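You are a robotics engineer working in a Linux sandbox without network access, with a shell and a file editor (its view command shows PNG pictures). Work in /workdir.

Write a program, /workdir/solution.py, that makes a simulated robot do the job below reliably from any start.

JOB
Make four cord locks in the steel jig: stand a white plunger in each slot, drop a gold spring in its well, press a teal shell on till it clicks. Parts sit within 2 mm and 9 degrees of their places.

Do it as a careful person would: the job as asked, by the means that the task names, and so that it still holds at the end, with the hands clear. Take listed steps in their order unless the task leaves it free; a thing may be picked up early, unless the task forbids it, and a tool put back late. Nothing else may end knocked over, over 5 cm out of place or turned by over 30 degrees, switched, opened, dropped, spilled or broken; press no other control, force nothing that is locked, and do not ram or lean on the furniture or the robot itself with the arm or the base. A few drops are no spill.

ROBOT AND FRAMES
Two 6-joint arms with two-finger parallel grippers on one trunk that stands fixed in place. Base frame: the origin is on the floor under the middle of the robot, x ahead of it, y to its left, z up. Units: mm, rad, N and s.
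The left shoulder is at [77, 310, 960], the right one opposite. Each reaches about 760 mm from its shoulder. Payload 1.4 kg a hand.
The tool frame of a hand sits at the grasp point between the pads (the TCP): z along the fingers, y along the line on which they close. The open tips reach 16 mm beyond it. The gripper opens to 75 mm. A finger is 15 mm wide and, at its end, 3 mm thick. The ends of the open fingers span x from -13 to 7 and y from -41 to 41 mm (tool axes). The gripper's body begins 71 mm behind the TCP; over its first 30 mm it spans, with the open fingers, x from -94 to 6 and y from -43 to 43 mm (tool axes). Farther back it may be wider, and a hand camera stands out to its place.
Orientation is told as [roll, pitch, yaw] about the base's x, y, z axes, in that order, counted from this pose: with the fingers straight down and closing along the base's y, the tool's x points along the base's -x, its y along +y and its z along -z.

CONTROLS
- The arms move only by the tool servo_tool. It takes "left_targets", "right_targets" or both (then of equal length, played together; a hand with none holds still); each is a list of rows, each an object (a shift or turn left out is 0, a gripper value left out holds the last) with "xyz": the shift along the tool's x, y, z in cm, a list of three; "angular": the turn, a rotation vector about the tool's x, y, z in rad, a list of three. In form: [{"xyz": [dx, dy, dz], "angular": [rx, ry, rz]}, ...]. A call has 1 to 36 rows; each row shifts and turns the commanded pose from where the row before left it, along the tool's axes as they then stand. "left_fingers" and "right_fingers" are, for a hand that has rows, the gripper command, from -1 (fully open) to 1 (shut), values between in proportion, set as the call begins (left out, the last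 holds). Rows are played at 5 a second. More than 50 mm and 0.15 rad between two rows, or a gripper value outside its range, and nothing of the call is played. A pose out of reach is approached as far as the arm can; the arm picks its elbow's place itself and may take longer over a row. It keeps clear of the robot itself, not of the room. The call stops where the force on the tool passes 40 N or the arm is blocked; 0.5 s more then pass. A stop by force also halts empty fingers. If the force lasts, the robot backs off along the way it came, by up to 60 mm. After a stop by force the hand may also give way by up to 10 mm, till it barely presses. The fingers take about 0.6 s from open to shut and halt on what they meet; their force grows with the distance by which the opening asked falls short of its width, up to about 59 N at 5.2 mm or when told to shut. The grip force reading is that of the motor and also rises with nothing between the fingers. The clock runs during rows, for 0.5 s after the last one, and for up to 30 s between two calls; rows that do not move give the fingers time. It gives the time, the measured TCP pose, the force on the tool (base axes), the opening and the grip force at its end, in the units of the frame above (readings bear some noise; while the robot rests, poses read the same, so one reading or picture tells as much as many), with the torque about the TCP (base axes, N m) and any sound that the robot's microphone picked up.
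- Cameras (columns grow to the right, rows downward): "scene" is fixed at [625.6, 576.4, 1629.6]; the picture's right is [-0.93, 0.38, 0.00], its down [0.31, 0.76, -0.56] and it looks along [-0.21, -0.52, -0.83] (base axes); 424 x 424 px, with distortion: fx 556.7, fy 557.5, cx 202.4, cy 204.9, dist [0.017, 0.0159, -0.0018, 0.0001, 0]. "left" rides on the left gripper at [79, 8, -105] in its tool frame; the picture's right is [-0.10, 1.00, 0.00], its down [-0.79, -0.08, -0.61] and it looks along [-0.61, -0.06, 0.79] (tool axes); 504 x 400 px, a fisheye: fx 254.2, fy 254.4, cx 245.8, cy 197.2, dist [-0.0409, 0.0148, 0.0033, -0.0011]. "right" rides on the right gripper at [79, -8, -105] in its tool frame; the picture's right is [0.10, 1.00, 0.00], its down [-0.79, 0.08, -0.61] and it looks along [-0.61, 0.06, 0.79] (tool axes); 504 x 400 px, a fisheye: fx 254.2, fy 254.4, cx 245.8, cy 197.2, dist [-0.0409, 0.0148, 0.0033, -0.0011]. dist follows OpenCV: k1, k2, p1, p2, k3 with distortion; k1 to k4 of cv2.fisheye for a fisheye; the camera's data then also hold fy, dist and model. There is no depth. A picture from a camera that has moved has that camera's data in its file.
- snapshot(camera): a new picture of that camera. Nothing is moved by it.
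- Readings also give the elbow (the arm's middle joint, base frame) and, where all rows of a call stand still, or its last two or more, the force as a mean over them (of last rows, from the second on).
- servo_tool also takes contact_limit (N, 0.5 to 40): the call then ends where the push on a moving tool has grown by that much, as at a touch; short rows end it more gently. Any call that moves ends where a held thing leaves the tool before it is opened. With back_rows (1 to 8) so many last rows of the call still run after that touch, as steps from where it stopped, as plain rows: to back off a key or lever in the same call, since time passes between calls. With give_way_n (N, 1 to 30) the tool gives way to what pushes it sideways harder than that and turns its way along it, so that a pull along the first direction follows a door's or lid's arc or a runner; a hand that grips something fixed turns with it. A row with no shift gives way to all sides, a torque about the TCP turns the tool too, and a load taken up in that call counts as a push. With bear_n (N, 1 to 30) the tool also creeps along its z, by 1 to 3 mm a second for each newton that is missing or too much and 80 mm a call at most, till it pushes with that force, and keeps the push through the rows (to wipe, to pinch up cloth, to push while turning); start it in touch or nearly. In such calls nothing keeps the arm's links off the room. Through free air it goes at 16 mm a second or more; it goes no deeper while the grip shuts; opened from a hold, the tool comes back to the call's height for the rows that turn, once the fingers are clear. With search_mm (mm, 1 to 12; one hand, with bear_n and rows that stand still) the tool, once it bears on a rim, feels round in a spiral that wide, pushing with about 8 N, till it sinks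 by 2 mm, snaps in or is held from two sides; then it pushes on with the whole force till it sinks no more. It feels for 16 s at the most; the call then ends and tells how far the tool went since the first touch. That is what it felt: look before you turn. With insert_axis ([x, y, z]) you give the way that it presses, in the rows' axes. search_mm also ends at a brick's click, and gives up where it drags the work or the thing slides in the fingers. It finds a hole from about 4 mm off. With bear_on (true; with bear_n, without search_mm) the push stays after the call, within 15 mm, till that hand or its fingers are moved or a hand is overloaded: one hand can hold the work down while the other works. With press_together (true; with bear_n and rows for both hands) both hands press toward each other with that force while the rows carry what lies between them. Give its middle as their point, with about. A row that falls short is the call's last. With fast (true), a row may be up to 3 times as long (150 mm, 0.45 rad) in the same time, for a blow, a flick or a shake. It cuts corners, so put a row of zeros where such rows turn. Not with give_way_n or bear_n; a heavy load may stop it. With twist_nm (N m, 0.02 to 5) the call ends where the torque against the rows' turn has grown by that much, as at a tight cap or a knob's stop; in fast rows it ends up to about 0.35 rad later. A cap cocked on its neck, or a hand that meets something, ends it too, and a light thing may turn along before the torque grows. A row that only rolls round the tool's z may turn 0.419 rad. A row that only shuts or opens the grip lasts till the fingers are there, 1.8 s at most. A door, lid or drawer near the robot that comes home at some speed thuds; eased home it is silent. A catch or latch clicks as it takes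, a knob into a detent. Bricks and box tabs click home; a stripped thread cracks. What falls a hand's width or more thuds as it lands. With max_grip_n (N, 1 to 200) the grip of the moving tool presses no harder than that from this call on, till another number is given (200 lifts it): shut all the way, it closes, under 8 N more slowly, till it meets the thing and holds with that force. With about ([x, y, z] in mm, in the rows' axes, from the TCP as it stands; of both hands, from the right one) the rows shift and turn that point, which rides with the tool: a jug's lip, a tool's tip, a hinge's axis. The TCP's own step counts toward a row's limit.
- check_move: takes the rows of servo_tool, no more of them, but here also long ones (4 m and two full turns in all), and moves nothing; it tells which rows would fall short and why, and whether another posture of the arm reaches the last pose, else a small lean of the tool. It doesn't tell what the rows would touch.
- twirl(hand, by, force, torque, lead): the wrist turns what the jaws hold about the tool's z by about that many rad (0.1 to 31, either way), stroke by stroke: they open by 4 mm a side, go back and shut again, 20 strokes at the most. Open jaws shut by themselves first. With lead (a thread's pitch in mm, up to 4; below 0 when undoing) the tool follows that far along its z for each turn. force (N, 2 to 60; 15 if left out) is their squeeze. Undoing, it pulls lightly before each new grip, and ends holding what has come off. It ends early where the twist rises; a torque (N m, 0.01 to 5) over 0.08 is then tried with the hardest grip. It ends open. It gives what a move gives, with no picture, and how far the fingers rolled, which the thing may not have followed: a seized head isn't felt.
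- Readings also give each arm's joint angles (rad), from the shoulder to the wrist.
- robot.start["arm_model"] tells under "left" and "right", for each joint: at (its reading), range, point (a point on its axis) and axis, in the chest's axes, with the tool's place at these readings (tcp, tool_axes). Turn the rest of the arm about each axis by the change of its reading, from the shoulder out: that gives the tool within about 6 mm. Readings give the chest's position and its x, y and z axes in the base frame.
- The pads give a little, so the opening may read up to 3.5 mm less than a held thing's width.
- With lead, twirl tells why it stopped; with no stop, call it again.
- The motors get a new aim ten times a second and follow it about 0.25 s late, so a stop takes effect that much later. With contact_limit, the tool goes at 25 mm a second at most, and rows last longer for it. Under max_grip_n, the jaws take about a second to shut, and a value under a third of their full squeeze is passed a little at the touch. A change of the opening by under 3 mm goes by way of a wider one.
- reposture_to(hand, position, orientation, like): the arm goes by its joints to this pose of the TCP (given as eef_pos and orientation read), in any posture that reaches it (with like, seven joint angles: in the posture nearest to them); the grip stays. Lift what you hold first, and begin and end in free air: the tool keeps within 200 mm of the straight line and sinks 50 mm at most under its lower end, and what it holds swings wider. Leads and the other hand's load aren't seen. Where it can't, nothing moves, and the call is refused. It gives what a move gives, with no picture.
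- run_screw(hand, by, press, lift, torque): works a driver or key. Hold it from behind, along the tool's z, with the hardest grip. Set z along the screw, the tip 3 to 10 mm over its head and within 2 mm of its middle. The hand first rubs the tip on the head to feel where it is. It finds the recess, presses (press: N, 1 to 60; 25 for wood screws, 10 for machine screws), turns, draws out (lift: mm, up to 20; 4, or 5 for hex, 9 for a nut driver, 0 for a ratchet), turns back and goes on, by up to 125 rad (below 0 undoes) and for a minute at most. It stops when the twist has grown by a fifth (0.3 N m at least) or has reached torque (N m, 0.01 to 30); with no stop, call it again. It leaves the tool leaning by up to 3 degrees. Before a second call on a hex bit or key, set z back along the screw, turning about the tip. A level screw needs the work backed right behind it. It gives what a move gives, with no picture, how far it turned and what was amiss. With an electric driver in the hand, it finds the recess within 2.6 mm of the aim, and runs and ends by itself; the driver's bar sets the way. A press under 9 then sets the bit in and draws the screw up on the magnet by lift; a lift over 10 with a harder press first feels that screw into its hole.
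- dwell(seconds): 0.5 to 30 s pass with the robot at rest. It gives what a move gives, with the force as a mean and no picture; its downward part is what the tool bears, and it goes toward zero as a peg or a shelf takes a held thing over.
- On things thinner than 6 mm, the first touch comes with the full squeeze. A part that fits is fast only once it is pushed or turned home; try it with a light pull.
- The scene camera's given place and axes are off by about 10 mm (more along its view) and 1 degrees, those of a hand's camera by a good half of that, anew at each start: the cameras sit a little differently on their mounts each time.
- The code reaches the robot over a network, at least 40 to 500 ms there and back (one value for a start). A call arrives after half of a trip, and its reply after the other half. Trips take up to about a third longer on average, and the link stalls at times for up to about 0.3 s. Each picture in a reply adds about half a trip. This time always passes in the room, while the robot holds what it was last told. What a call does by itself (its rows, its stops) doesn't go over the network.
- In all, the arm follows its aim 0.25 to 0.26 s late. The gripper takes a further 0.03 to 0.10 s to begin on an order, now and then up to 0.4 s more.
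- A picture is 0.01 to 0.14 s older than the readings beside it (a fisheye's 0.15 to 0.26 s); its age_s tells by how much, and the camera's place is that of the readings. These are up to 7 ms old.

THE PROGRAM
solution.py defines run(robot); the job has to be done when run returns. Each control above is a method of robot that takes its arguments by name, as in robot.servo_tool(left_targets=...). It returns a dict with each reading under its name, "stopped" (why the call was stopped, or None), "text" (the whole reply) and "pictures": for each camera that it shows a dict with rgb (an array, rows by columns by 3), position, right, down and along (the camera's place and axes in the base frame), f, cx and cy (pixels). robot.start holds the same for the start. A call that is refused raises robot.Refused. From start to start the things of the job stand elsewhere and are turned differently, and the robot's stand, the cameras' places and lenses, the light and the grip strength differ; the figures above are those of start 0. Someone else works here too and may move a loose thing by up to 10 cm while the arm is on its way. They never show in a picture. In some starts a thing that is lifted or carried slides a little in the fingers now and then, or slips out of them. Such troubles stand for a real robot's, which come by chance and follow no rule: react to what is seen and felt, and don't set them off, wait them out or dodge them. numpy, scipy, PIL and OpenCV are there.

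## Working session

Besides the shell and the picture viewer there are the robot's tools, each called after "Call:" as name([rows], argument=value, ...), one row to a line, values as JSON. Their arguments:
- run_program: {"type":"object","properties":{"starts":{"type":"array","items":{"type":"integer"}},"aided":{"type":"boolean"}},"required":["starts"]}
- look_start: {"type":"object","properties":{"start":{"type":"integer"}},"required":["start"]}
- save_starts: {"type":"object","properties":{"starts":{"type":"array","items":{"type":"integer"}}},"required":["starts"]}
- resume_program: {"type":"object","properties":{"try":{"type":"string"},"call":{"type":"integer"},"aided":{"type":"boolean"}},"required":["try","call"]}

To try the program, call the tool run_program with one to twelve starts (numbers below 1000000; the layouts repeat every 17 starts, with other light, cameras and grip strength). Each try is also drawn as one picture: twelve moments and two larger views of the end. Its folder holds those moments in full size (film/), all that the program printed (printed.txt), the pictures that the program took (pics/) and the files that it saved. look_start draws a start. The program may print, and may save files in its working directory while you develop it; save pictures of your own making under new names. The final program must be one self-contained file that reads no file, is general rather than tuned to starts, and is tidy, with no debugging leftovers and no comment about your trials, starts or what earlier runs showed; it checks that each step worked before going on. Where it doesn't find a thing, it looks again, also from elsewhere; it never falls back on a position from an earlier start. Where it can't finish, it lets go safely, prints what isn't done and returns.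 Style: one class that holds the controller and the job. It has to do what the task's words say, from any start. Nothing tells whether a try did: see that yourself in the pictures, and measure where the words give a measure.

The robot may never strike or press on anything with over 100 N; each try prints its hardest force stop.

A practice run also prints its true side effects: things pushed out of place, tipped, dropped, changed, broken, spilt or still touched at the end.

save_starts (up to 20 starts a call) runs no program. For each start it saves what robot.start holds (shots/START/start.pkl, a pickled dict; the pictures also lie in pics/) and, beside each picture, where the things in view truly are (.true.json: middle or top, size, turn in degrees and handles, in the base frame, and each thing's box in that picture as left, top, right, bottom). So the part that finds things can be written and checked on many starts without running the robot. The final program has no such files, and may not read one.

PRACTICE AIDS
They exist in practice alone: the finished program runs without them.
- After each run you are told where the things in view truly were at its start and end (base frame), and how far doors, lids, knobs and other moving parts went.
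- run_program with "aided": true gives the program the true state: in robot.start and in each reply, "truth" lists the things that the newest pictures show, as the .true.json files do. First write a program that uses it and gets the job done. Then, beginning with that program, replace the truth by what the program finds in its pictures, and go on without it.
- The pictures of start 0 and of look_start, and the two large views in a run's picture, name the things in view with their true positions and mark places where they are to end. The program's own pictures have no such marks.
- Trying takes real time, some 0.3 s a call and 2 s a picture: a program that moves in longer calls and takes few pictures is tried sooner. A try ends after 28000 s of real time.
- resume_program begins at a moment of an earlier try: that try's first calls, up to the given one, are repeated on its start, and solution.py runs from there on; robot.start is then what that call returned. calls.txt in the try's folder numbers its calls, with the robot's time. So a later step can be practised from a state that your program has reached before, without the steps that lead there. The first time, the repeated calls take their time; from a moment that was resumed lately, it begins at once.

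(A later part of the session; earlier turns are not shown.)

Call:
run_program(starts=[51,57,65,72,64,61,66,52,53,54], aided=true)

```text
start 51: the program ran to its end; ended at 1177 s after 1032 calls; force stops 0; side effects: none; picture: runs/019_start51/film.png
truly, at the start (base frame, mm): steel jig middle [590.0, -129.0, 750.0], turned -93.0 degrees; white plunger middle [456.0, 313.0, 762.0], turned -59.0 degrees; white plunger middle [487.0, 261.0, 762.0], turned -59.0 degrees; white plunger middle [497.0, 337.0, 762.0], turned -59.0 degrees; white plunger middle [528.0, 286.0, 762.0], turned -59.0 degrees; teal shell middle [479.0, -84.0, 763.0], turned -91.0 degrees; teal shell middle [478.0, -144.0, 763.0], turned -91.0 degrees; teal shell middle [527.0, -84.0, 763.0], turned -91.0 degrees; teal shell middle [526.0, -144.0, 763.0], turned -91.0 degrees; finished teal lock middle [395.0, -70.0, 746.0], turned -78.0 degrees; shell holder middle [503.0, -114.0, 749.0], turned -91.0 degrees; narrow yellow prong middle [368.0, 663.0, 745.0], turned -94.0 degrees; plunger holder middle [492.0, 299.0, 749.0], turned -59.0 degrees; ink pad middle [720.0, -150.0, 748.0], turned 90.0 degrees; spring holder middle [560.0, 126.0, 749.0], turned -94.0 degrees
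truly, at the end (base frame, mm): steel jig middle [591.0, -129.0, 750.0], turned -93.0 degrees; white plunger middle [592.0, -106.0, 765.0], turned -94.0 degrees; white plunger middle [589.0, -152.0, 765.0], turned -93.0 degrees; white plunger middle [594.0, -60.0, 765.0], turned -93.0 degrees; white plunger middle [587.0, -198.0, 765.0], turned -93.0 degrees; teal shell middle [587.0, -198.0, 773.0], turned -94.0 degrees; teal shell middle [592.0, -106.0, 773.0], turned -94.0 degrees; teal shell middle [589.0, -152.0, 773.0], turned -94.0 degrees; teal shell middle [594.0, -60.0, 773.0], turned -93.0 degrees; plunger holder middle [492.0, 298.0, 749.0], turned -59.0 degrees
END stages [3, 3, 3, 3] calls 1033

start 57: the program ran to its end; ended at 1046 s after 746 calls; force stops 0; side effects: none; picture: runs/019_start57/film.png
truly, at the start (base frame, mm): steel jig middle [570.0, -79.0, 750.0], turned -176.0 degrees; white plunger middle [441.0, 219.0, 762.0], turned -77.0 degrees; white plunger middle [455.0, 161.0, 762.0], turned -77.0 degrees; white plunger middle [488.0, 230.0, 762.0], turned -77.0 degrees; white plunger middle [502.0, 172.0, 762.0], turned -77.0 degrees; teal shell middle [555.0, -186.0, 763.0], turned -94.0 degrees; teal shell middle [550.0, -246.0, 763.0], turned -94.0 degrees; teal shell middle [603.0, -190.0, 763.0], turned -94.0 degrees; teal shell middle [598.0, -250.0, 763.0], turned -94.0 degrees; finished teal lock middle [395.0, -170.0, 746.0], turned -78.0 degrees; narrow yellow prong middle [368.0, 563.0, 745.0], turned -94.0 degrees; spring holder middle [385.0, -7.0, 749.0], turned -113.0 degrees; plunger holder middle [472.0, 196.0, 749.0], turned -77.0 degrees; shell holder middle [576.0, -218.0, 749.0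], turned -94.0 degrees
truly, at the end (base frame, mm): steel jig middle [570.0, -79.0, 750.0], turned -176.0 degrees; white plunger middle [501.0, -84.0, 765.0], turned 4.0 degrees; white plunger middle [593.0, -77.0, 765.0], turned -176.0 degrees; white plunger middle [547.0, -81.0, 765.0], turned 4.0 degrees; teal shell middle [593.0, -77.0, 773.0], turned -175.0 degrees; teal shell middle [639.0, -74.0, 773.0], turned 5.0 degrees; teal shell middle [547.0, -81.0, 773.0], turned 4.0 degrees; teal shell middle [501.0, -84.0, 773.0], turned 4.0 degrees; finished teal lock middle [395.0, -170.0, 746.0], turned -78.0 degrees; plunger holder middle [472.0, 196.0, 749.0], turned -77.0 degrees; shell holder middle [575.0, -218.0, 749.0], turned -95.0 degrees
END stages [3, 3, 3, 3] calls 747

start 65: the program ran to its end; ended at 1179 s after 745 calls; force stops 0; side effects: none; picture: runs/019_start65/film.png
truly, at the start (base frame, mm): steel jig middle [616.0, -130.0, 750.0], turned -1.0 degrees; white plunger middle [476.0, 114.0, 762.0], turned -76.0 degrees; white plunger middle [491.0, 56.0, 762.0], turned -76.0 degrees; white plunger middle [523.0, 126.0, 762.0], turned -76.0 degrees; white plunger middle [538.0, 67.0, 762.0], turned -76.0 degrees; teal shell middle [566.0, -240.0, 763.0], turned -113.0 degrees; teal shell middle [543.0, -296.0, 763.0], turned -113.0 degrees; teal shell middle [610.0, -259.0, 763.0], turned -113.0 degrees; teal shell middle [587.0, -314.0, 763.0], turned -113.0 degrees; finished teal lock middle [445.0, -220.0, 746.0], turned -78.0 degrees; narrow yellow prong middle [418.0, 513.0, 745.0], turned -94.0 degrees; spring holder middle [474.0, -111.0, 749.0], turned -100.0 degrees; shell holder middle [576.0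, -277.0, 749.0], turned -113.0 degrees; plunger holder middle [507.0, 91.0, 749.0], turned -76.0 degrees
truly, at the end (base frame, mm): steel jig middle [616.0, -130.0, 750.0], turned -1.0 degrees; white plunger middle [685.0, -130.0, 765.0], turned 179.0 degrees; white plunger middle [639.0, -130.0, 765.0], turned 179.0 degrees; white plunger middle [593.0, -129.0, 765.0], turned 179.0 degrees; white plunger middle [547.0, -129.0, 765.0], turned -1.0 degrees; teal shell middle [593.0, -129.0, 773.0], turned 179.0 degrees; teal shell middle [547.0, -129.0, 773.0], turned 179.0 degrees; teal shell middle [685.0, -130.0, 773.0], turned -1.0 degrees; teal shell middle [639.0, -130.0, 773.0], turned 179.0 degrees; narrow yellow prong middle [418.0, 513.0, 745.0], turned -94.0 degrees; finished teal lock middle [445.0, -220.0, 746.0], turned -78.0 degrees; shell holder middle [576.0, -277.0, 749.0], turned -113.0 degrees
END stages [3, 3, 3, 3] calls 746

start 72: the program ran to its end; ended at 626 s after 474 calls; force stops 0; side effects: none; picture: runs/019_start72/film.png
truly, at the start (base frame, mm): steel jig middle [248.0, 255.0, 750.0], turned -88.0 degrees; white plunger middle [346.0, 287.0, 762.0], turned -89.0 degrees; white plunger middle [347.0, 227.0, 762.0], turned -89.0 degrees; white plunger middle [394.0, 288.0, 762.0], turned -89.0 degrees; white plunger middle [395.0, 228.0, 762.0], turned -89.0 degrees; teal shell middle [365.0, -39.0, 763.0], turned -79.0 degrees; teal shell middle [377.0, -98.0, 763.0], turned -79.0 degrees; teal shell middle [412.0, -30.0, 763.0], turned -79.0 degrees; teal shell middle [424.0, -89.0, 763.0], turned -79.0 degrees; spring holder middle [325.0, 114.0, 749.0], turned -92.0 degrees; finished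 teal lock middle [245.0, -120.0, 746.0], turned -78.0 degrees; shell holder middle [395.0, -64.0, 749.0], turned -79.0 degrees; plunger holder middle [370.0, 258.0, 749.0], turned -89.0 degrees; lid middle [510.0, 100.0, 799.0], turned 98.0 degrees; lidded box for finished locks middle [510.0, 100.0, 770.0], turned 98.0 degrees; clear bag of shells middle [597.0, 408.0, 752.0]
truly, at the end (base frame, mm): steel jig middle [248.0, 255.0, 750.0], turned -88.0 degrees; teal shell middle [247.0, 278.0, 773.0], turned -88.0 degrees; teal shell middle [249.0, 232.0, 773.0], turned -88.0 degrees; teal shell middle [245.0, 324.0, 773.0], turned 92.0 degrees; teal shell middle [251.0, 186.0, 773.0], turned -88.0 degrees; plunger holder middle [371.0, 258.0, 749.0], turned -89.0 degrees; clear bag of shells middle [597.0, 408.0, 752.0]; finished teal lock middle [245.0, -120.0, 746.0], turned -78.0 degrees; spring holder middle [325.0, 114.0, 749.0], turned -92.0 degrees
END stages [3, 3, 3, 3] calls 475

start 64: the program ran to its end; ended at 790 s after 545 calls; force stops 0; side effects: none; picture: runs/019_start64/film.png
truly, at the start (base frame, mm): steel jig middle [249.0, 287.0, 750.0], turned -101.0 degrees; white plunger middle [355.0, 230.0, 762.0], turned -96.0 degrees; white plunger middle [349.0, 170.0, 762.0], turned -96.0 degrees; white plunger middle [403.0, 225.0, 762.0], turned -96.0 degrees; white plunger middle [396.0, 165.0, 762.0], turned -96.0 degrees; teal shell middle [319.0, -100.0, 763.0], turned -64.0 degrees; teal shell middle [345.0, -154.0, 763.0], turned -64.0 degrees; teal shell middle [362.0, -79.0, 763.0], turned -64.0 degrees; teal shell middle [388.0, -133.0, 763.0], turned -64.0 degrees; plunger holder middle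 [376.0, 198.0, 749.0], turned -96.0 degrees; spring holder middle [252.0, 54.0, 749.0], turned -69.0 degrees; finished teal lock middle [245.0, -120.0, 746.0], turned -78.0 degrees; shell holder middle [354.0, -117.0, 749.0], turned -64.0 degrees; lid middle [510.0, 100.0, 799.0], turned 98.0 degrees; lidded box for finished locks middle [510.0, 100.0, 770.0], turned 98.0 degrees; clear bag of shells middle [597.0, 408.0, 752.0]
truly, at the end (base frame, mm): steel jig middle [249.0, 287.0, 750.0], turned -101.0 degrees; gold spring middle [244.0, 317.0, 763.0], turned -3.0 degrees; gold spring middle [268.0, 307.0, 763.0], turned -101.0 degrees; white plunger middle [262.0, 355.0, 765.0], turned 78.0 degrees; teal shell middle [319.0, -100.0, 763.0], turned -65.0 degrees; teal shell middle [254.0, 310.0, 773.0], turned 78.0 degrees; teal shell middle [245.0, 264.0, 773.0], turned -101.0 degrees; teal shell middle [236.0, 220.0, 773.0], turned -102.0 degrees; plunger holder middle [377.0, 197.0, 749.0], turned -96.0 degrees; clear bag of shells middle [597.0, 408.0, 752.0]; finished teal lock middle [245.0, -120.0, 746.0], turned -78.0 degrees; shell holder middle [353.0, -117.0, 749.0], turned -64.0 degrees
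END stages [3, 3, 3, 1] calls 546

start 61: the program ran to its end; ended at 573 s after 513 calls; force stops 0; side effects: none; picture: runs/019_start61/film.png
truly, at the start (base frame, mm): steel jig middle [365.0, -10.0, 750.0], turned -90.0 degrees; white plunger middle [302.0, 216.0, 762.0], turned -114.0 degrees; white plunger middle [277.0, 162.0, 762.0], turned -114.0 degrees; white plunger middle [346.0, 197.0, 762.0], turned -114.0 degrees; white plunger middle [321.0, 142.0, 762.0], turned -114.0 degrees; teal shell middle [308.0, -204.0, 763.0], turned -90.0 degrees; teal shell middle [308.0, -264.0, 763.0], turned -90.0 degrees; teal shell middle [356.0, -203.0, 763.0], turned -90.0 degrees; teal shell middle [356.0, -263.0, 763.0], turned -90.0 degrees; spring holder middle [274.0, -7.0, 749.0], turned -91.0 degrees; plunger holder middle [312.0, 179.0, 749.0], turned -114.0 degrees; finished teal lock middle [245.0, -170.0, 746.0], turned -78.0 degrees; lid middle [510.0, 50.0, 799.0], turned 98.0 degrees; shell holder middle [332.0, -233.0, 749.0], turned -90.0 degrees; lidded box for finished locks middle [510.0, 50.0, 770.0], turned 98.0 degrees; ink pad middle [570.0, -250.0, 748.0], turned 90.0 degrees
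truly, at the end (base frame, mm): steel jig middle [365.0, -10.0, 750.0], turned -90.0 degrees; white plunger middle [365.0, -33.0, 765.0], turned -90.0 degrees; white plunger middle [365.0, 59.0, 765.0], turned -89.0 degrees; gold spring middle [365.0, 13.0, 771.0], turned 142.0 degrees; white plunger middle [365.0, -79.0, 765.0], turned -90.0 degrees; white plunger middle [365.0, 13.0, 765.0], turned -90.0 degrees; teal shell middle [365.0, -79.0, 773.0], turned -90.0 degrees; teal shell middle [365.0, 13.0, 773.0], turned -90.0 degrees; teal shell middle [365.0, -33.0, 773.0], turned -90.0 degrees; teal shell middle [365.0, 59.0, 773.0], turned -89.0 degrees; shell holder middle [332.0, -233.0, 749.0], turned -90.0 degrees; plunger holder middle [311.0, 180.0, 749.0], turned -114.0 degrees; finished teal lock middle [245.0, -170.0, 746.0], turned -78.0 degrees; clear bag of shells middle [597.0, 358.0, 752.0]
END stages [3, 3, 3, 3] calls 514

start 66: the program ran to its end; ended at 738 s after 524 calls; force stops 0; side effects: none; picture: runs/019_start66/film.png
truly, at the start (base frame, mm): steel jig middle [316.0, 336.0, 750.0], turned 97.0 degrees; white plunger middle [431.0, 352.0, 762.0], turned -112.0 degrees; white plunger middle [409.0, 296.0, 762.0], turned -112.0 degrees; white plunger middle [476.0, 333.0, 762.0], turned -112.0 degrees; white plunger middle [453.0, 278.0, 762.0], turned -112.0 degrees; teal shell middle [459.0, 43.0, 763.0], turned -59.0 degrees; teal shell middle [490.0, -9.0, 763.0], turned -59.0 degrees; teal shell middle [500.0, 67.0, 763.0], turned -59.0 degrees; teal shell middle [531.0, 16.0, 763.0], turned -59.0 degrees; plunger holder middle [442.0, 315.0, 749.0], turned -112.0 degrees; spring holder middle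 [346.0, 135.0, 749.0], turned -94.0 degrees; narrow yellow prong middle [317.0, 713.0, 745.0], turned -94.0 degrees; lid middle [610.0, 200.0, 799.0], turned 98.0 degrees; lidded box for finished locks middle [610.0, 200.0, 770.0], turned 98.0 degrees; finished teal lock middle [345.0, -20.0, 746.0], turned -78.0 degrees; clear bag of shells middle [697.0, 508.0, 752.0]
truly, at the end (base frame, mm): steel jig middle [316.0, 336.0, 750.0], turned 97.0 degrees; teal shell middle [319.0, 314.0, 773.0], turned -83.0 degrees; teal shell middle [325.0, 268.0, 773.0], turned -83.0 degrees; teal shell middle [313.0, 359.0, 773.0], turned 97.0 degrees; teal shell middle [307.0, 405.0, 773.0], turned 97.0 degrees; plunger holder middle [442.0, 315.0, 749.0], turned -112.0 degrees; spring holder middle [347.0, 135.0, 749.0], turned -93.0 degrees; lid middle [610.0, 200.0, 799.0], turned 98.0 degrees
END stages [3, 3, 3, 3] calls 525

start 52: the program ran to its end; ended at 543 s after 507 calls; force stops 0; side effects: none; picture: runs/019_start52/film.png
truly, at the start (base frame, mm): steel jig middle [415.0, 40.0, 750.0], turned -90.0 degrees; white plunger middle [277.0, 245.0, 762.0], turned -84.0 degrees; white plunger middle [283.0, 186.0, 762.0], turned -84.0 degrees; white plunger middle [324.0, 251.0, 762.0], turned -84.0 degrees; white plunger middle [331.0, 191.0, 762.0], turned -84.0 degrees; teal shell middle [447.0, -119.0, 763.0], turned -93.0 degrees; teal shell middle [444.0, -179.0, 763.0], turned -93.0 degrees; teal shell middle [495.0, -122.0, 763.0], turned -93.0 degrees; teal shell middle [492.0, -182.0, 763.0], turned -93.0 degrees; plunger holder middle [304.0, 218.0, 749.0], turned -84.0 degrees; spring holder middle [361.0, 9.0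, 749.0], turned -89.0 degrees; lid middle [560.0, 100.0, 799.0], turned 98.0 degrees; lidded box for finished locks middle [560.0, 100.0, 770.0], turned 98.0 degrees; finished teal lock middle [295.0, -120.0, 746.0], turned -78.0 degrees; shell holder middle [470.0, -150.0, 749.0], turned -93.0 degrees
truly, at the end (base frame, mm): steel jig middle [415.0, 40.0, 750.0], turned -90.0 degrees; white plunger middle [415.0, 17.0, 765.0], turned -90.0 degrees; gold spring middle [415.0, 17.0, 771.0], turned 95.0 degrees; white plunger middle [415.0, 109.0, 765.0], turned -90.0 degrees; gold spring middle [415.0, -29.0, 771.0], turned 145.0 degrees; white plunger middle [415.0, -29.0, 765.0], turned -90.0 degrees; gold spring middle [415.0, 109.0, 771.0], turned -125.0 degrees; white plunger middle [415.0, 63.0, 765.0], turned -90.0 degrees; gold spring middle [414.0, 64.0, 771.0], turned -60.0 degrees; teal shell middle [415.0, 109.0, 773.0], turned -90.0 degrees; teal shell middle [415.0, -29.0, 773.0], turned -91.0 degrees; teal shell middle [415.0, 63.0, 773.0], turned -91.0 degrees; teal shell middle [415.0, 17.0, 773.0], turned -91.0 degrees; plunger holder middle [304.0, 218.0, 749.0], turned -84.0 degrees; finished teal lock middle [295.0, -120.0, 746.0], turned -78.0 degrees; clear bag of shells middle [647.0, 408.0, 752.0]
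END stages [3, 3, 3, 3] calls 508

start 53: the program ran to its end; ended at 1756 s after 1002 calls; force stops 0; side effects: none; picture: runs/019_start53/film.png
truly, at the start (base frame, mm): steel jig middle [415.0, -10.0, 750.0], turned -90.0 degrees; white plunger middle [352.0, 188.0, 762.0], turned -85.0 degrees; white plunger middle [358.0, 129.0, 762.0], turned -85.0 degrees; white plunger middle [400.0, 193.0, 762.0], turned -85.0 degrees; white plunger middle [406.0, 133.0, 762.0], turned -85.0 degrees; teal shell middle [405.0, -207.0, 763.0], turned -73.0 degrees; teal shell middle [423.0, -265.0, 763.0], turned -73.0 degrees; teal shell middle [451.0, -193.0, 763.0], turned -73.0 degrees; teal shell middle [469.0, -251.0, 763.0], turned -73.0 degrees; plunger holder middle [379.0, 161.0, 749.0], turned -85.0 degrees; spring holder middle [328.0, 15.0, 749.0], turned -64.0 degrees; finished teal lock middle [295.0, -170.0, 746.0], turned -78.0 degrees; shell holder middle [437.0, -229.0, 749.0], turned -73.0 degrees; lid middle [560.0, 50.0, 799.0], turned 98.0 degrees; lidded box for finished locks middle [560.0, 50.0, 770.0], turned 98.0 degrees; ink pad middle [620.0, -250.0, 748.0], turned 90.0 degrees
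truly, at the end (base frame, mm): steel jig middle [415.0, -10.0, 750.0], turned -90.0 degrees; white plunger middle [415.0, 13.0, 765.0], turned -90.0 degrees; gold spring middle [415.0, 13.0, 771.0], turned 139.0 degrees; white plunger middle [415.0, -32.0, 765.0], turned -90.0 degrees; white plunger middle [415.0, 60.0, 765.0], turned -90.0 degrees; teal shell middle [415.0, -32.0, 773.0], turned -91.0 degrees; teal shell middle [415.0, 60.0, 773.0], turned 89.0 degrees; teal shell middle [474.0, -39.0, 752.0], turned -73.0 degrees; teal shell middle [415.0, -78.0, 773.0], turned 89.0 degrees; shell holder middle [437.0, -229.0, 749.0], turned -73.0 degrees; finished teal lock middle [295.0, -170.0, 746.0], turned -78.0 degrees; plunger holder middle [379.0, 161.0, 749.0], turned -85.0 degrees
END stages [3, 3, 2, 3] calls 1003

start 54: the program ran to its end; ended at 627 s after 500 calls; force stops 0; side effects: none; picture: runs/019_start54/film.png
truly, at the start (base frame, mm): steel jig middle [365.0, 40.0, 750.0], turned -90.0 degrees; white plunger middle [283.0, 287.0, 762.0], turned -110.0 degrees; white plunger middle [262.0, 231.0, 762.0], turned -110.0 degrees; white plunger middle [328.0, 270.0, 762.0], turned -110.0 degrees; white plunger middle [307.0, 214.0, 762.0], turned -110.0 degrees; teal shell middle [367.0, -103.0, 763.0], turned -97.0 degrees; teal shell middle [360.0, -162.0, 763.0], turned -97.0 degrees; teal shell middle [415.0, -108.0, 763.0], turned -97.0 degrees; teal shell middle [408.0, -168.0, 763.0], turned -97.0 degrees; plunger holder middle [295.0, 251.0, 749.0], turned -110.0 degrees; lid middle [510.0, 100.0, 799.0], turned 98.0 degrees; spring holder middle [306.0, -68.0, 749.0], turned -92.0 degrees; finished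 teal lock middle [245.0, -120.0, 746.0], turned -78.0 degrees; shell holder middle [388.0, -135.0, 749.0], turned -97.0 degrees; lidded box for finished locks middle [510.0, 100.0, 770.0], turned 98.0 degrees; ink pad middle [570.0, -200.0, 748.0], turned 90.0 degrees
truly, at the end (base frame, mm): steel jig middle [365.0, 40.0, 750.0], turned -90.0 degrees; white plunger middle [365.0, 109.0, 765.0], turned 90.0 degrees; gold spring middle [365.0, 109.0, 771.0], turned 90.0 degrees; white plunger middle [365.0, 17.0, 765.0], turned 90.0 degrees; gold spring middle [366.0, -29.0, 771.0], turned 150.0 degrees; white plunger middle [365.0, 63.0, 765.0], turned 90.0 degrees; gold spring middle [366.0, 64.0, 771.0], turned -118.0 degrees; white plunger middle [365.0, -29.0, 765.0], turned 90.0 degrees; gold spring middle [365.0, 17.0, 771.0], turned -60.0 degrees; teal shell middle [365.0, 109.0, 773.0], turned -90.0 degrees; teal shell middle [365.0, 17.0, 773.0], turned -90.0 degrees; teal shell middle [365.0, -29.0, 773.0], turned -90.0 degrees; teal shell middle [365.0, 63.0, 773.0], turned -90.0 degrees; plunger holder middle [295.0, 251.0, 749.0], turned -110.0 degrees; finished teal lock middle [245.0, -120.0, 746.0], turned -78.0 degrees; shell holder middle [388.0, -135.0, 749.0], turned -97.0 degrees
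END stages [3, 3, 3, 3] calls 501
```

```bash
cd /workdir; for s in 64 53; do echo == $s; grep -n '^!!!\|^PLAN\|^SEEN' runs/019_start$s/dev.txt | cut -c1-260; done
```

```text
== 64
21:PLAN plunger 1 left end=False tilt=0.17 up=0.17 op=17.0 low=False cost=0.02 slot 1 0.0 0.9s
55:PLAN plunger 3 left end=False tilt=0.17 up=0.17 op=17.0 low=False cost=0.03 slot 2 0.0 0.6s
92:PLAN plunger 0 left end=False tilt=0.17 up=0.17 op=17.0 low=False cost=0.02 slot 0 3.141592653589793 0.4s
141:PLAN plunger 2 left end=False tilt=0.17 up=0.17 op=17.0 low=False cost=0.03 slot 3 0.0 0.2s
181:PLAN spring 0 left end=False tilt=0.17 up=0.17 op=15.0 low=False cost=0.00 slot 1 3.9269908169872414 1.7s
223:SEEN spring 215 0.75 [0.04] [243.9 264.6 772.2] ang [80.  3.  7.] tilt 7 TRUE [([245.0, 265.0, 771.0], -16.0, 0), ([245.0, 265.0, 776.0], -28.0, 2)]
224:PLAN spring 1 left end=False tilt=0.17 up=0.17 op=15.0 low=False cost=0.00 slot 0 3.9269908169872414 1.2s
260:SEEN spring 250 0.75 [0.12] [235.3 219.4 772.3] ang [79.  4.  5.] tilt 7 TRUE [([235.0, 219.0, 771.0], -105.0, 0), ([235.0, 220.0, 776.0], -92.0, 0)]
261:PLAN spring 3 left end=False tilt=0.17 up=0.17 op=15.0 low=False cost=0.01 slot 2 4.71238898038469 0.8s
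307:SEEN spring 295 0.11 [0.1] [252.2 309.4 770. ] ang [80. -3.  5.] tilt 6 TRUE [([245.0, 312.0, 778.0], 168.0, 2), ([252.0, 311.0, 781.0], 168.0, 1)]
308:!!! Setback: no spring is seen at slot 3.
325:!!! INSPECT spring [225. 316. 769.] 100.0 [299, 303, 307, 311] score 0.62 [243.3 312.9 762.9] ang [22. 90. 59.] tilt 90 TRUE [([243.0, 313.0, 763.0], -11.0, 90)] 4s
326:!!! SETTLE [243.3 312.9 762.6] ang [-9.  0. 90.] tilt 90 TRUE [([243.0, 313.0, 763.0], -11.0, 90)]
327:PLAN spring None left end=False tilt=0.44 up=0.44 op=27.0 low=True cost=1.20 slot None (array([294.99, 339.41, 757.86]), np.float64(-0.29)) 0.8s
332:!!! FOLLOW 315 {'jig', 'plunger'} 0.44 [0.11 0.28] [243.3 313.2 762.7] ang [-9.  0. 90.] tilt 90 TRUE [([243.0, 313.0, 763.0], -11.0, 90)]
335:!!! FOLLOW 317 {'jig', 'plunger'} 0.39 [-0.17  0.31] [243.2 313.5 762.7] ang [-9.  0. 90.] tilt 90 TRUE [([243.0, 313.0, 763.0], -11.0, 90)]
348:!!! Setback: the fingers closed to 8.4 mm on a spring.
363:!!! INSPECT spring [224. 317. 762.] 100.0 [335, 337, 339, 343] score 0.51 [243.2 316.7 763.5] ang [-167.   91.  165.] tilt 89 TRUE [([244.0, 317.0, 763.0], -3.0, 90)] 4s
364:!!! SETTLE [243.2 316.7 762.6] ang [-92.   0.  90.] tilt 90 TRUE [([244.0, 317.0, 763.0], -3.0, 90)]
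365:!!! Setback: no way is found to bring a spring to the jig.
378:!!! INSPECT spring [224. 321. 764.] 100.0 [347, 349, 351, 355] score 0.53 [243.3 316.  762.9] ang [89. -2. 94.] tilt 94 TRUE [([244.0, 317.0, 763.0], -3.0, 90)] 4s
379:!!! SETTLE [243.3 316.  762.6] ang [-91.   0.  90.] tilt 90 TRUE [([244.0, 317.0, 763.0], -3.0, 90)]
380:!!! Setback: no way is found to bring a spring to the jig.
393:!!! INSPECT spring [224. 320. 763.] 100.0 [359, 361, 363, 367] score 0.68 [244.  313.4 761.4] ang [-129.    1.   37.] tilt 37 TRUE [([244.0, 317.0, 763.0], -3.0, 90)] 4s
394:!!! SETTLE [244.  313.4 761.4] ang [-130.    0.   37.] tilt 37 TRUE [([244.0, 317.0, 763.0], -3.0, 90)]
395:!!! Setback: no way is found to bring a spring to the jig.
396:PLAN spring 2 left end=False tilt=0.17 up=0.17 op=15.0 low=False cost=0.14 slot 2 4.71238898038469 0.5s
428:SEEN spring 398 0.71 [0.1] [258.4 310.8 771.9] ang [80.  5.  2.] tilt 5 TRUE [([261.0, 308.0, 779.0], -132.0, 1), ([256.0, 310.0, 781.0], -131.0, 0)]
429:PLAN shell 0 left end=False tilt=0.35 up=0.35 op=22.0 low=False cost=0.07 slot 0 3.141592653589793 0.7s
477:SEEN shell 445 1.28 [0.29] [234.9 220.3 772.1] ang [77.  7. -2.] tilt 7 TRUE [([236.0, 220.0, 773.0], -102.0, 0), ([236.0, 220.0, 774.0], -102.0, 2)]
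478:PLAN shell 1 left end=False tilt=0.35 up=0.35 op=22.0 low=False cost=0.07 slot 2 0.0 0.7s
528:SEEN shell 494 1.28 [0.18] [254.1 309.3 773.3] ang [78. -7. -1.] tilt 7 TRUE [([254.0, 310.0, 773.0], 78.0, 0), ([253.0, 309.0, 773.0], 78.0, 1)]
529:PLAN shell 2 left end=False tilt=0.17 up=0.17 op=22.0 low=False cost=0.00 slot 1 3.141592653589793 0.3s
578:SEEN shell 542 1.28 [] [243.9 264.8 773.4] ang [79.  8. -4.] tilt 9 TRUE [([245.0, 264.0, 773.0], -101.0, 0), ([245.0, 264.0, 775.0], -102.0, 0)]
582:!!! Not done: slot 4 lacks its spring, shell.
== 53
21:PLAN plunger 1 right end=False tilt=0.26 up=0.26 op=17.0 low=False cost=0.05 slot 0 0.0 1.2s
60:PLAN plunger 0 left end=False tilt=0.17 up=0.17 op=17.0 low=False cost=0.02 slot 3 3.141592653589793 0.7s
96:PLAN plunger 3 left end=False tilt=0.17 up=0.17 op=17.0 low=False cost=0.02 slot 2 3.141592653589793 0.5s
142:PLAN plunger 2 left end=False tilt=0.17 up=0.17 op=17.0 low=False cost=0.02 slot 1 3.141592653589793 0.2s
177:PLAN spring 0 left end=False tilt=0.17 up=0.17 op=15.0 low=False cost=0.01 slot 3 3.9269908169872414 2.2s
213:SEEN spring 205 0.74 [0.13] [414.   59.7 772.2] ang [87. -2.  6.] tilt 7 TRUE [([415.0, 59.0, 771.0], -15.0, 0), ([415.0, 60.0, 774.0], -15.0, 1)]
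214:PLAN spring 3 right end=False tilt=0.17 up=0.17 op=15.0 low=False cost=0.00 slot 0 5.497787143782138 1.4s
248:SEEN spring 238 0.84 [0.06] [414.7 -79.  772.8] ang [89.  1. -5.] tilt 5 TRUE [([415.0, -78.0, 771.0], 92.0, 0), ([415.0, -78.0, 778.0], 92.0, 0)]
249:PLAN spring 1 left end=False tilt=0.17 up=0.17 op=15.0 low=False cost=0.01 slot 1 3.9269908169872414 0.9s
296:SEEN spring 284 0.79 [0.09] [414.5 -32.6 772.9] ang [92. -0.  2.] tilt 2 TRUE [([416.0, -33.0, 771.0], -68.0, 0), ([416.0, -33.0, 776.0], -81.0, 1)]
297:PLAN spring 2 right end=False tilt=0.17 up=0.17 op=15.0 low=False cost=0.01 slot 2 5.497787143782138 0.4s
330:SEEN spring 316 0.76 [] [415.1  12.9 772.6] ang [89. -1. -6.] tilt 6 TRUE [([415.0, 13.0, 771.0], 139.0, 0), ([415.0, 14.0, 778.0], 160.0, 0)]
331:PLAN shell 1 right end=False tilt=0.26 up=0.26 op=22.0 low=False cost=0.04 slot 3 0.0 0.7s
374:SEEN shell 358 1.35 [0.] [414.   58.7 773.1] ang [91.  4. -2.] tilt 5 TRUE [([415.0, 59.0, 773.0], 89.0, 0), ([414.0, 60.0, 774.0], 89.0, 1)]
375:PLAN shell 3 right end=False tilt=0.17 up=0.17 op=22.0 low=False cost=0.03 slot 1 0.0 0.6s
420:SEEN shell 402 1.37 [0.23] [414.6 -33.2 773.5] ang [91.  6.  2.] tilt 6 TRUE [([415.0, -33.0, 773.0], -91.0, 0), ([415.0, -32.0, 774.0], -91.0, 1)]
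421:PLAN shell 0 right end=False tilt=0.17 up=0.17 op=22.0 low=False cost=0.03 slot 0 0.0 0.3s
476:SEEN shell 456 1.37 [0.13] [414.1 -79.5 772.5] ang [91.  4.  3.] tilt 5 TRUE [([415.0, -79.0, 773.0], 89.0, 0), ([414.0, -78.0, 775.0], 89.0, 0)]
477:PLAN shell 2 right end=False tilt=0.17 up=0.17 op=22.0 low=False cost=0.03 slot 2 0.0 0.2s
494:!!! Setback: a part slipped out of the right hand.
509:!!! INSPECT shell [ 442. -194.  834.] 100.0 [474, 478, 482, 486] score 1.66 [ 439.7 -192.7  763.8] ang [106.  96.   4.] tilt 96 TRUE [([440.0, -192.0, 764.0], -72.0, 90)] 5s
510:!!! SETTLE [ 439.7 -192.7  763.5] ang [106.  90.   4.] tilt 90 TRUE [([440.0, -192.0, 764.0], -72.0, 90)]
511:PLAN shell None right end=True tilt=0.35 up=1.92 op=46.0 low=False cost=0.55 slot None (array([281.16, 154.6 , 756.84]), np.float64(1.78)) 1.9s
516:!!! FOLLOW 490 {'jig', 'shell', 'plunger', 'spring'} 1.89 [0.53 0.55] [ 440.2 -192.2  763.5] ang [106.  90.   4.] tilt 90 TRUE [([440.0, -192.0, 764.0], -72.0, 90)]
519:!!! FOLLOW 492 {'jig', 'shell', 'plunger', 'spring'} 1.94 [-0.22  0.01] [ 440.  -192.1  763.5] ang [106.  90.   4.] tilt 90 TRUE [([440.0, -192.0, 764.0], -72.0, 90)]
560:!!! INSPECT shell [283. 148. 745.] 100.0 [520, 524, 528, 532] score 1.53 [290.1 162.  746.5] ang [ 42. 102. -34.] tilt 100 TRUE [([290.0, 161.0, 746.0], 10.0, 90)] 5s
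561:!!! SETTLE [290.1 162.  745.5] ang [ 42.  90. -34.] tilt 90 TRUE [([290.0, 161.0, 746.0], 10.0, 90)]
562:PLAN shell None left end=True tilt=-0.15 up=1.42 op=46.0 low=False cost=1.03 slot None (array([317.92, 245.02, 756.92]), np.float64(1.96)) 2.3s
567:!!! FOLLOW 536 {'plunger', 'spring'} 1.45 [-0.16 -0.25] [289.7 161.8 745.1] ang [ 42.  90. -34.] tilt 90 TRUE [([290.0, 161.0, 746.0], 10.0, 90)]
570:!!! FOLLOW 538 {'plunger'} 1.41 [-0.32  0.01] [289.5 161.8 745.3] ang [ 42.  90. -34.] tilt 90 TRUE [([290.0, 161.0, 746.0], 10.0, 90)]
582:!!! Setback: something is in the left hand's way.
601:!!! INSPECT shell [279. 161. 746.] 100.0 [555, 559, 563, 567] score 1.55 [290.  162.  746.5] ang [ 35. 103. -30.] tilt 101 TRUE [([290.0, 161.0, 746.0], 10.0, 90)] 5s
602:!!! SETTLE [290.  162.  745.5] ang [ 35.  90. -30.] tilt 90 TRUE [([290.0, 161.0, 746.0], 10.0, 90)]
603:PLAN shell None right end=True tilt=0.61 up=-0.96 op=46.0 low=True cost=0.73 slot None (array([ 336.5 , -106.97,  756.77]), np.float64(-0.71)) 3.1s
609:!!! FOLLOW 572 {'plunger'} 1.53 [-0.55  0.56] [289.4 162.5 745.4] ang [ 35.  90. -30.] tilt 90 TRUE [([290.0, 161.0, 746.0], 10.0, 90)]
612:!!! FOLLOW 574 {'plunger', 'spring'} 1.01 [ 0.65 -1.75] [289.9 160.9 745.6] ang [ 35.  90. -30.] tilt 90 TRUE [([290.0, 161.0, 746.0], 10.0, 90)]
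671:!!! INSPECT shell [ 348. -117.  745.] 100.0 [620, 624, 628, 632] score 1.64 [ 348.7 -108.7  745.8] ang [ 96.  98. -46.] tilt 96 TRUE [([349.0, -108.0, 746.0], -127.0, 90)] 6s
672:!!! SETTLE [ 348.7 -108.7  745.5] ang [ 96.  90. -46.] tilt 90 TRUE [([349.0, -108.0, 746.0], -127.0, 90)]
673:PLAN shell None right end=True tilt=0.17 up=-1.40 op=46.0 low=False cost=0.39 slot None (array([ 370.69, -130.38,  756.87]), np.float64(-0.51)) 2.6s
678:!!! FOLLOW 636 {'jig', 'plunger', 'spring'} 1.44 [-0.99 -0.06] [ 347.8 -108.7  745.6] ang [ 96.  90. -46.] tilt 90 TRUE [([349.0, -108.0, 746.0], -127.0, 90)]
681:!!! FOLLOW 638 {'shell', 'jig', 'plunger', 'spring'} 1.36 [ 0.76 -0.12] [ 348.6 -108.8  745.7] ang [ 96.  90. -46.] tilt 90 TRUE [([349.0, -108.0, 746.0], -127.0, 90)]
722:!!! INSPECT shell [ 379. -136.  744.] 100.0 [666, 670, 674, 678] score 1.62 [ 376.5 -130.2  745.9] ang [ 75. 100. -14.] tilt 100 TRUE [([377.0, -130.0, 746.0], 63.0, 90)] 4s
723:!!! SETTLE [ 376.5 -130.2  745.5] ang [ 75.  90. -14.] tilt 90 TRUE [([377.0, -130.0, 746.0], 63.0, 90)]
724:PLAN shell None left end=True tilt=0.35 up=1.92 op=46.0 low=False cost=0.39 slot None (array([448.73, 104.63, 756.58]), np.float64(1.34)) 2.1s
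730:!!! FOLLOW 683 {'shell', 'jig'} 1.71 [ 0.38 -0.76] [ 376.9 -131.   745.5] ang [ 75.  90. -14.] tilt 90 TRUE [([377.0, -130.0, 746.0], 63.0, 90)]
733:!!! FOLLOW 685 {'shell', 'jig', 'spring'} 1.84 [0.37 0.07] [ 377.2 -130.9  745.6] ang [ 75.  90. -14.] tilt 90 TRUE [([377.0, -130.0, 746.0], 63.0, 90)]
775:!!! INSPECT shell [447.  98. 742.] 100.0 [714, 718, 722, 726] score 1.49 [460.1 107.4 744.8] ang [ 61.  99. -71.] tilt 93 TRUE [([460.0, 107.0, 746.0], 168.0, 90)] 5s
776:!!! SETTLE [460.1 107.4 745.5] ang [ 61.  90. -71.] tilt 90 TRUE [([460.0, 107.0, 746.0], 168.0, 90)]
777:PLAN shell None left end=True tilt=0.53 up=-1.04 op=46.0 low=True cost=0.78 slot None (array([346.55, -98.64, 756.91]), np.float64(-0.38)) 2.0s
782:!!! FOLLOW 730 {'plunger'} 1.30 [-0.69  1.19] [459.4 108.5 745.7] ang [ 61.  90. -71.] tilt 90 TRUE [([460.0, 107.0, 746.0], 168.0, 90)]
785:!!! FOLLOW 732 {'jig', 'plunger'} 1.03 [0.75 0.63] [460.4 109.  745.4] ang [ 61.  90. -71.] tilt 90 TRUE [([460.0, 107.0, 746.0], 168.0, 90)]
829:!!! INSPECT shell [ 361. -104.  746.] 100.0 [763, 767, 771, 775] score 1.62 [357.4 -98.7 746. ] ang [-87.  78. 152.] tilt 100 TRUE [([358.0, -98.0, 746.0], 68.0, 90)] 5s
830:!!! SETTLE [357.4 -98.7 745.5] ang [-87.  90. 152.] tilt 90 TRUE [([358.0, -98.0, 746.0], 68.0, 90)]
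831:PLAN shell None right end=True tilt=0.0 up=-1.57 op=46.0 low=False cost=0.73 slot None (array([352.93, -99.35, 757.03]), np.float64(0.22)) 1.6s
836:!!! FOLLOW 779 {'shell', 'jig', 'plunger', 'spring'} 1.43 [-0.61 -0.1 ] [356.8 -98.7 745.5] ang [-87.  90. 152.] tilt 90 TRUE [([358.0, -98.0, 746.0], 68.0, 90)]
839:!!! FOLLOW 781 {'shell', 'jig', 'plunger', 'spring'} 1.36 [0.25 0.3 ] [357.1 -98.4 745.5] ang [-87.  90. 152.] tilt 90 TRUE [([358.0, -98.0, 746.0], 68.0, 90)]
882:!!! INSPECT shell [361. -97. 745.] 100.0 [811, 815, 819, 823] score 1.60 [357.8 -98.7 746.1] ang [139.  97. -35.] tilt 96 TRUE [([358.0, -99.0, 746.0], -75.0, 90)] 5s
883:!!! SETTLE [357.8 -98.7 745.5] ang [139.  90. -35.] tilt 90 TRUE [([358.0, -99.0, 746.0], -75.0, 90)]
884:PLAN shell None left end=True tilt=0.17 up=-1.40 op=46.0 low=False cost=0.54 slot None (array([ 340.73, -110.3 ,  757.09]), np.float64(-0.39)) 1.6s
890:!!! FOLLOW 828 {'shell', 'jig', 'plunger', 'spring'} 1.26 [-0.96 -0.43] [356.9 -99.3 745.4] ang [139.  90. -35.] tilt 90 TRUE [([358.0, -99.0, 746.0], -75.0, 90)]
893:!!! FOLLOW 830 {'shell', 'jig', 'spring'} 1.22 [0.33 0.3 ] [357.3 -99.1 745.4] ang [139.  90. -35.] tilt 90 TRUE [([358.0, -99.0, 746.0], -75.0, 90)]
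935:!!! INSPECT shell [ 351. -113.  744.] 100.0 [859, 863, 867, 871] score 1.63 [ 350.1 -108.5  745.8] ang [-101.   79.  168.] tilt 101 TRUE [([350.0, -108.0, 746.0], 68.0, 90)] 5s
936:!!! SETTLE [ 350.1 -108.5  745.5] ang [-101.   90.  168.] tilt 90 TRUE [([350.0, -108.0, 746.0], 68.0, 90)]
937:PLAN shell None left end=True tilt=0.17 up=1.74 op=46.0 low=False cost=0.57 slot None (array([307.74, 237.71, 757.1 ]), np.float64(0.79)) 2.2s
943:!!! FOLLOW 876 {'jig', 'shell', 'plunger', 'spring'} 1.58 [ 0.38 -0.56] [ 350.5 -109.1  745.4] ang [-101.   90.  168.] tilt 90 TRUE [([350.0, -108.0, 746.0], 68.0, 90)]
946:!!! FOLLOW 878 {'jig', 'spring'} 1.89 [ 0.18 -0.31] [ 350.7 -109.4  745.4] ang [-101.   90.  168.] tilt 90 TRUE [([350.0, -108.0, 746.0], 68.0, 90)]
990:!!! INSPECT shell [302. 232. 745.] 100.0 [909, 913, 917, 921] score 1.58 [321.2 242.1 745.6] ang [101. 102.  44.] tilt 99 TRUE [([320.0, 242.0, 746.0], 137.0, 90)] 4s
991:!!! SETTLE [321.2 242.1 745.5] ang [101.  90.  44.] tilt 90 TRUE [([320.0, 242.0, 746.0], 137.0, 90)]
992:PLAN shell None left end=True tilt=-0.58 up=0.99 op=46.0 low=True cost=1.44 slot None (array([288.25, 171.18, 757.81]), np.float64(-1.42)) 2.7s
997:!!! FOLLOW 925 {'jig', 'plunger', 'spring'} 1.43 [-0.71 -0.71] [320.2 241.6 745.1] ang [101.  90.  44.] tilt 90 TRUE [([320.0, 242.0, 746.0], 137.0, 90)]
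1000:!!! FOLLOW 927 {'jig', 'plunger', 'spring'} 1.49 [0.64 0.4 ] [320.6 242.2 744.8] ang [101.  90.  44.] tilt 90 TRUE [([320.0, 242.0, 746.0], 137.0, 90)]
1042:!!! INSPECT shell [290. 156. 743.] 100.0 [956, 960, 964, 968] score 1.04 [300.7 158.1 752.9] ang [-167.    6. -164.] tilt 163 TRUE [([302.0, 159.0, 752.0], 8.0, 180)] 5s
1043:!!! SETTLE [300.7 158.1 752. ] ang [-167.    0. -180.] tilt 180 TRUE [([302.0, 159.0, 752.0], 8.0, 180)]
1044:PLAN shell None left end=False tilt=-0.35 up=2.79 op=22.0 low=False cost=0.63 slot None (array([455.09,  -5.24, 770.44]), np.float64(-1.25)) 2.7s
1049:!!! FOLLOW 972 {'jig', 'plunger', 'spring'} 1.25 [2.66 1.35] [303.4 159.4 752. ] ang [-167.    0. -180.] tilt 180 TRUE [([302.0, 159.0, 752.0], 8.0, 180)]
1052:!!! FOLLOW 974 {'jig', 'plunger', 'spring'} 1.10 [1.35 0.02] [304.8 159.4 751.9] ang [-167.    0. -180.] tilt 180 TRUE [([302.0, 159.0, 752.0], 8.0, 180)]
1081:!!! Not done: slot 3 lacks its shell.
```

```bash
cd /workdir; for s in 51 57 65 72 61 66 52 54; do echo == $s; grep -n '^!!!' runs/019_start$s/dev.txt | grep -v 'FOLLOW\|SETTLE' | cut -c1-230; done
```

```text
== 51
66:!!! INSPECT plunger [460.  11. 741.] 100.0 [50, 54, 58, 62] score 1.88 [446.1   1.8 751.8] ang [80.  1.  6.] tilt 6 TRUE [([445.0, 2.0, 749.0], -101.0, 0)] 5s
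295:!!! INSPECT plunger [439.  20. 740.] 100.0 [273, 277, 281, 285] score 1.95 [426.5  10.9 751.6] ang [-175.   -2.   -1.] tilt 2 TRUE [([426.0, 10.0, 749.0], 3.0, 0)] 5s
436:!!! INSPECT plunger [470.  51. 739.] 100.0 [408, 412, 416, 420] score 1.91 [454.7  35.4 751. ] ang [136.  -1.   3.] tilt 3 TRUE [([454.0, 35.0, 749.0], -47.0, 0)] 5s
== 57
70:!!! INSPECT plunger [401. 151. 737.] 100.0 [54, 58, 62, 66] score 1.85 [395.8 159.9 751.1] ang [-130.    0.   -2.] tilt 2 TRUE [([396.0, 159.0, 749.0], -129.0, 0)] 4s
259:!!! Setback: the left hand does not get to its place.
291:!!! INSPECT plunger [494.  59. 737.] 100.0 [266, 270, 274, 278] score 1.80 [494.5  71.2 750.4] ang [-29.   1.   2.] tilt 2 TRUE [([494.0, 71.0, 749.0], -28.0, 0)] 4s
386:!!! Setback: the jig fixture is not where it was.
416:!!! INSPECT spring [ 411. -128.  738.] 100.0 [384, 388, 392, 396] score 0.95 [ 417.3 -118.4  747.6] ang [126.   0. 178.] tilt 178 TRUE [([417.0, -118.0, 748.0], -19.0, 0)] 4s
== 65
71:!!! INSPECT plunger [441. -21. 739.] 100.0 [55, 59, 63, 67] score 1.82 [435.5 -15.7 751.4] ang [102.   0.  -1.] tilt 1 TRUE [([435.0, -16.0, 749.0], -75.0, 0)] 5s
511:!!! INSPECT shell [ 570. -190.  740.] 100.0 [486, 490] score 1.25 [ 568. -181.  752.] ang [-31.   6.   8.] tilt 10 TRUE [([568.0, -182.0, 752.0], -34.0, 0)] 3s
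616:!!! INSPECT shell [440. -30. 741.] 100.0 [576, 580, 584, 588] score 1.16 [434.8 -23.3 753. ] ang [-60.   2.  -2.] tilt 3 TRUE [([435.0, -24.0, 752.0], -60.0, 0)] 5s
== 72
== 61
== 66
== 52
== 54
```

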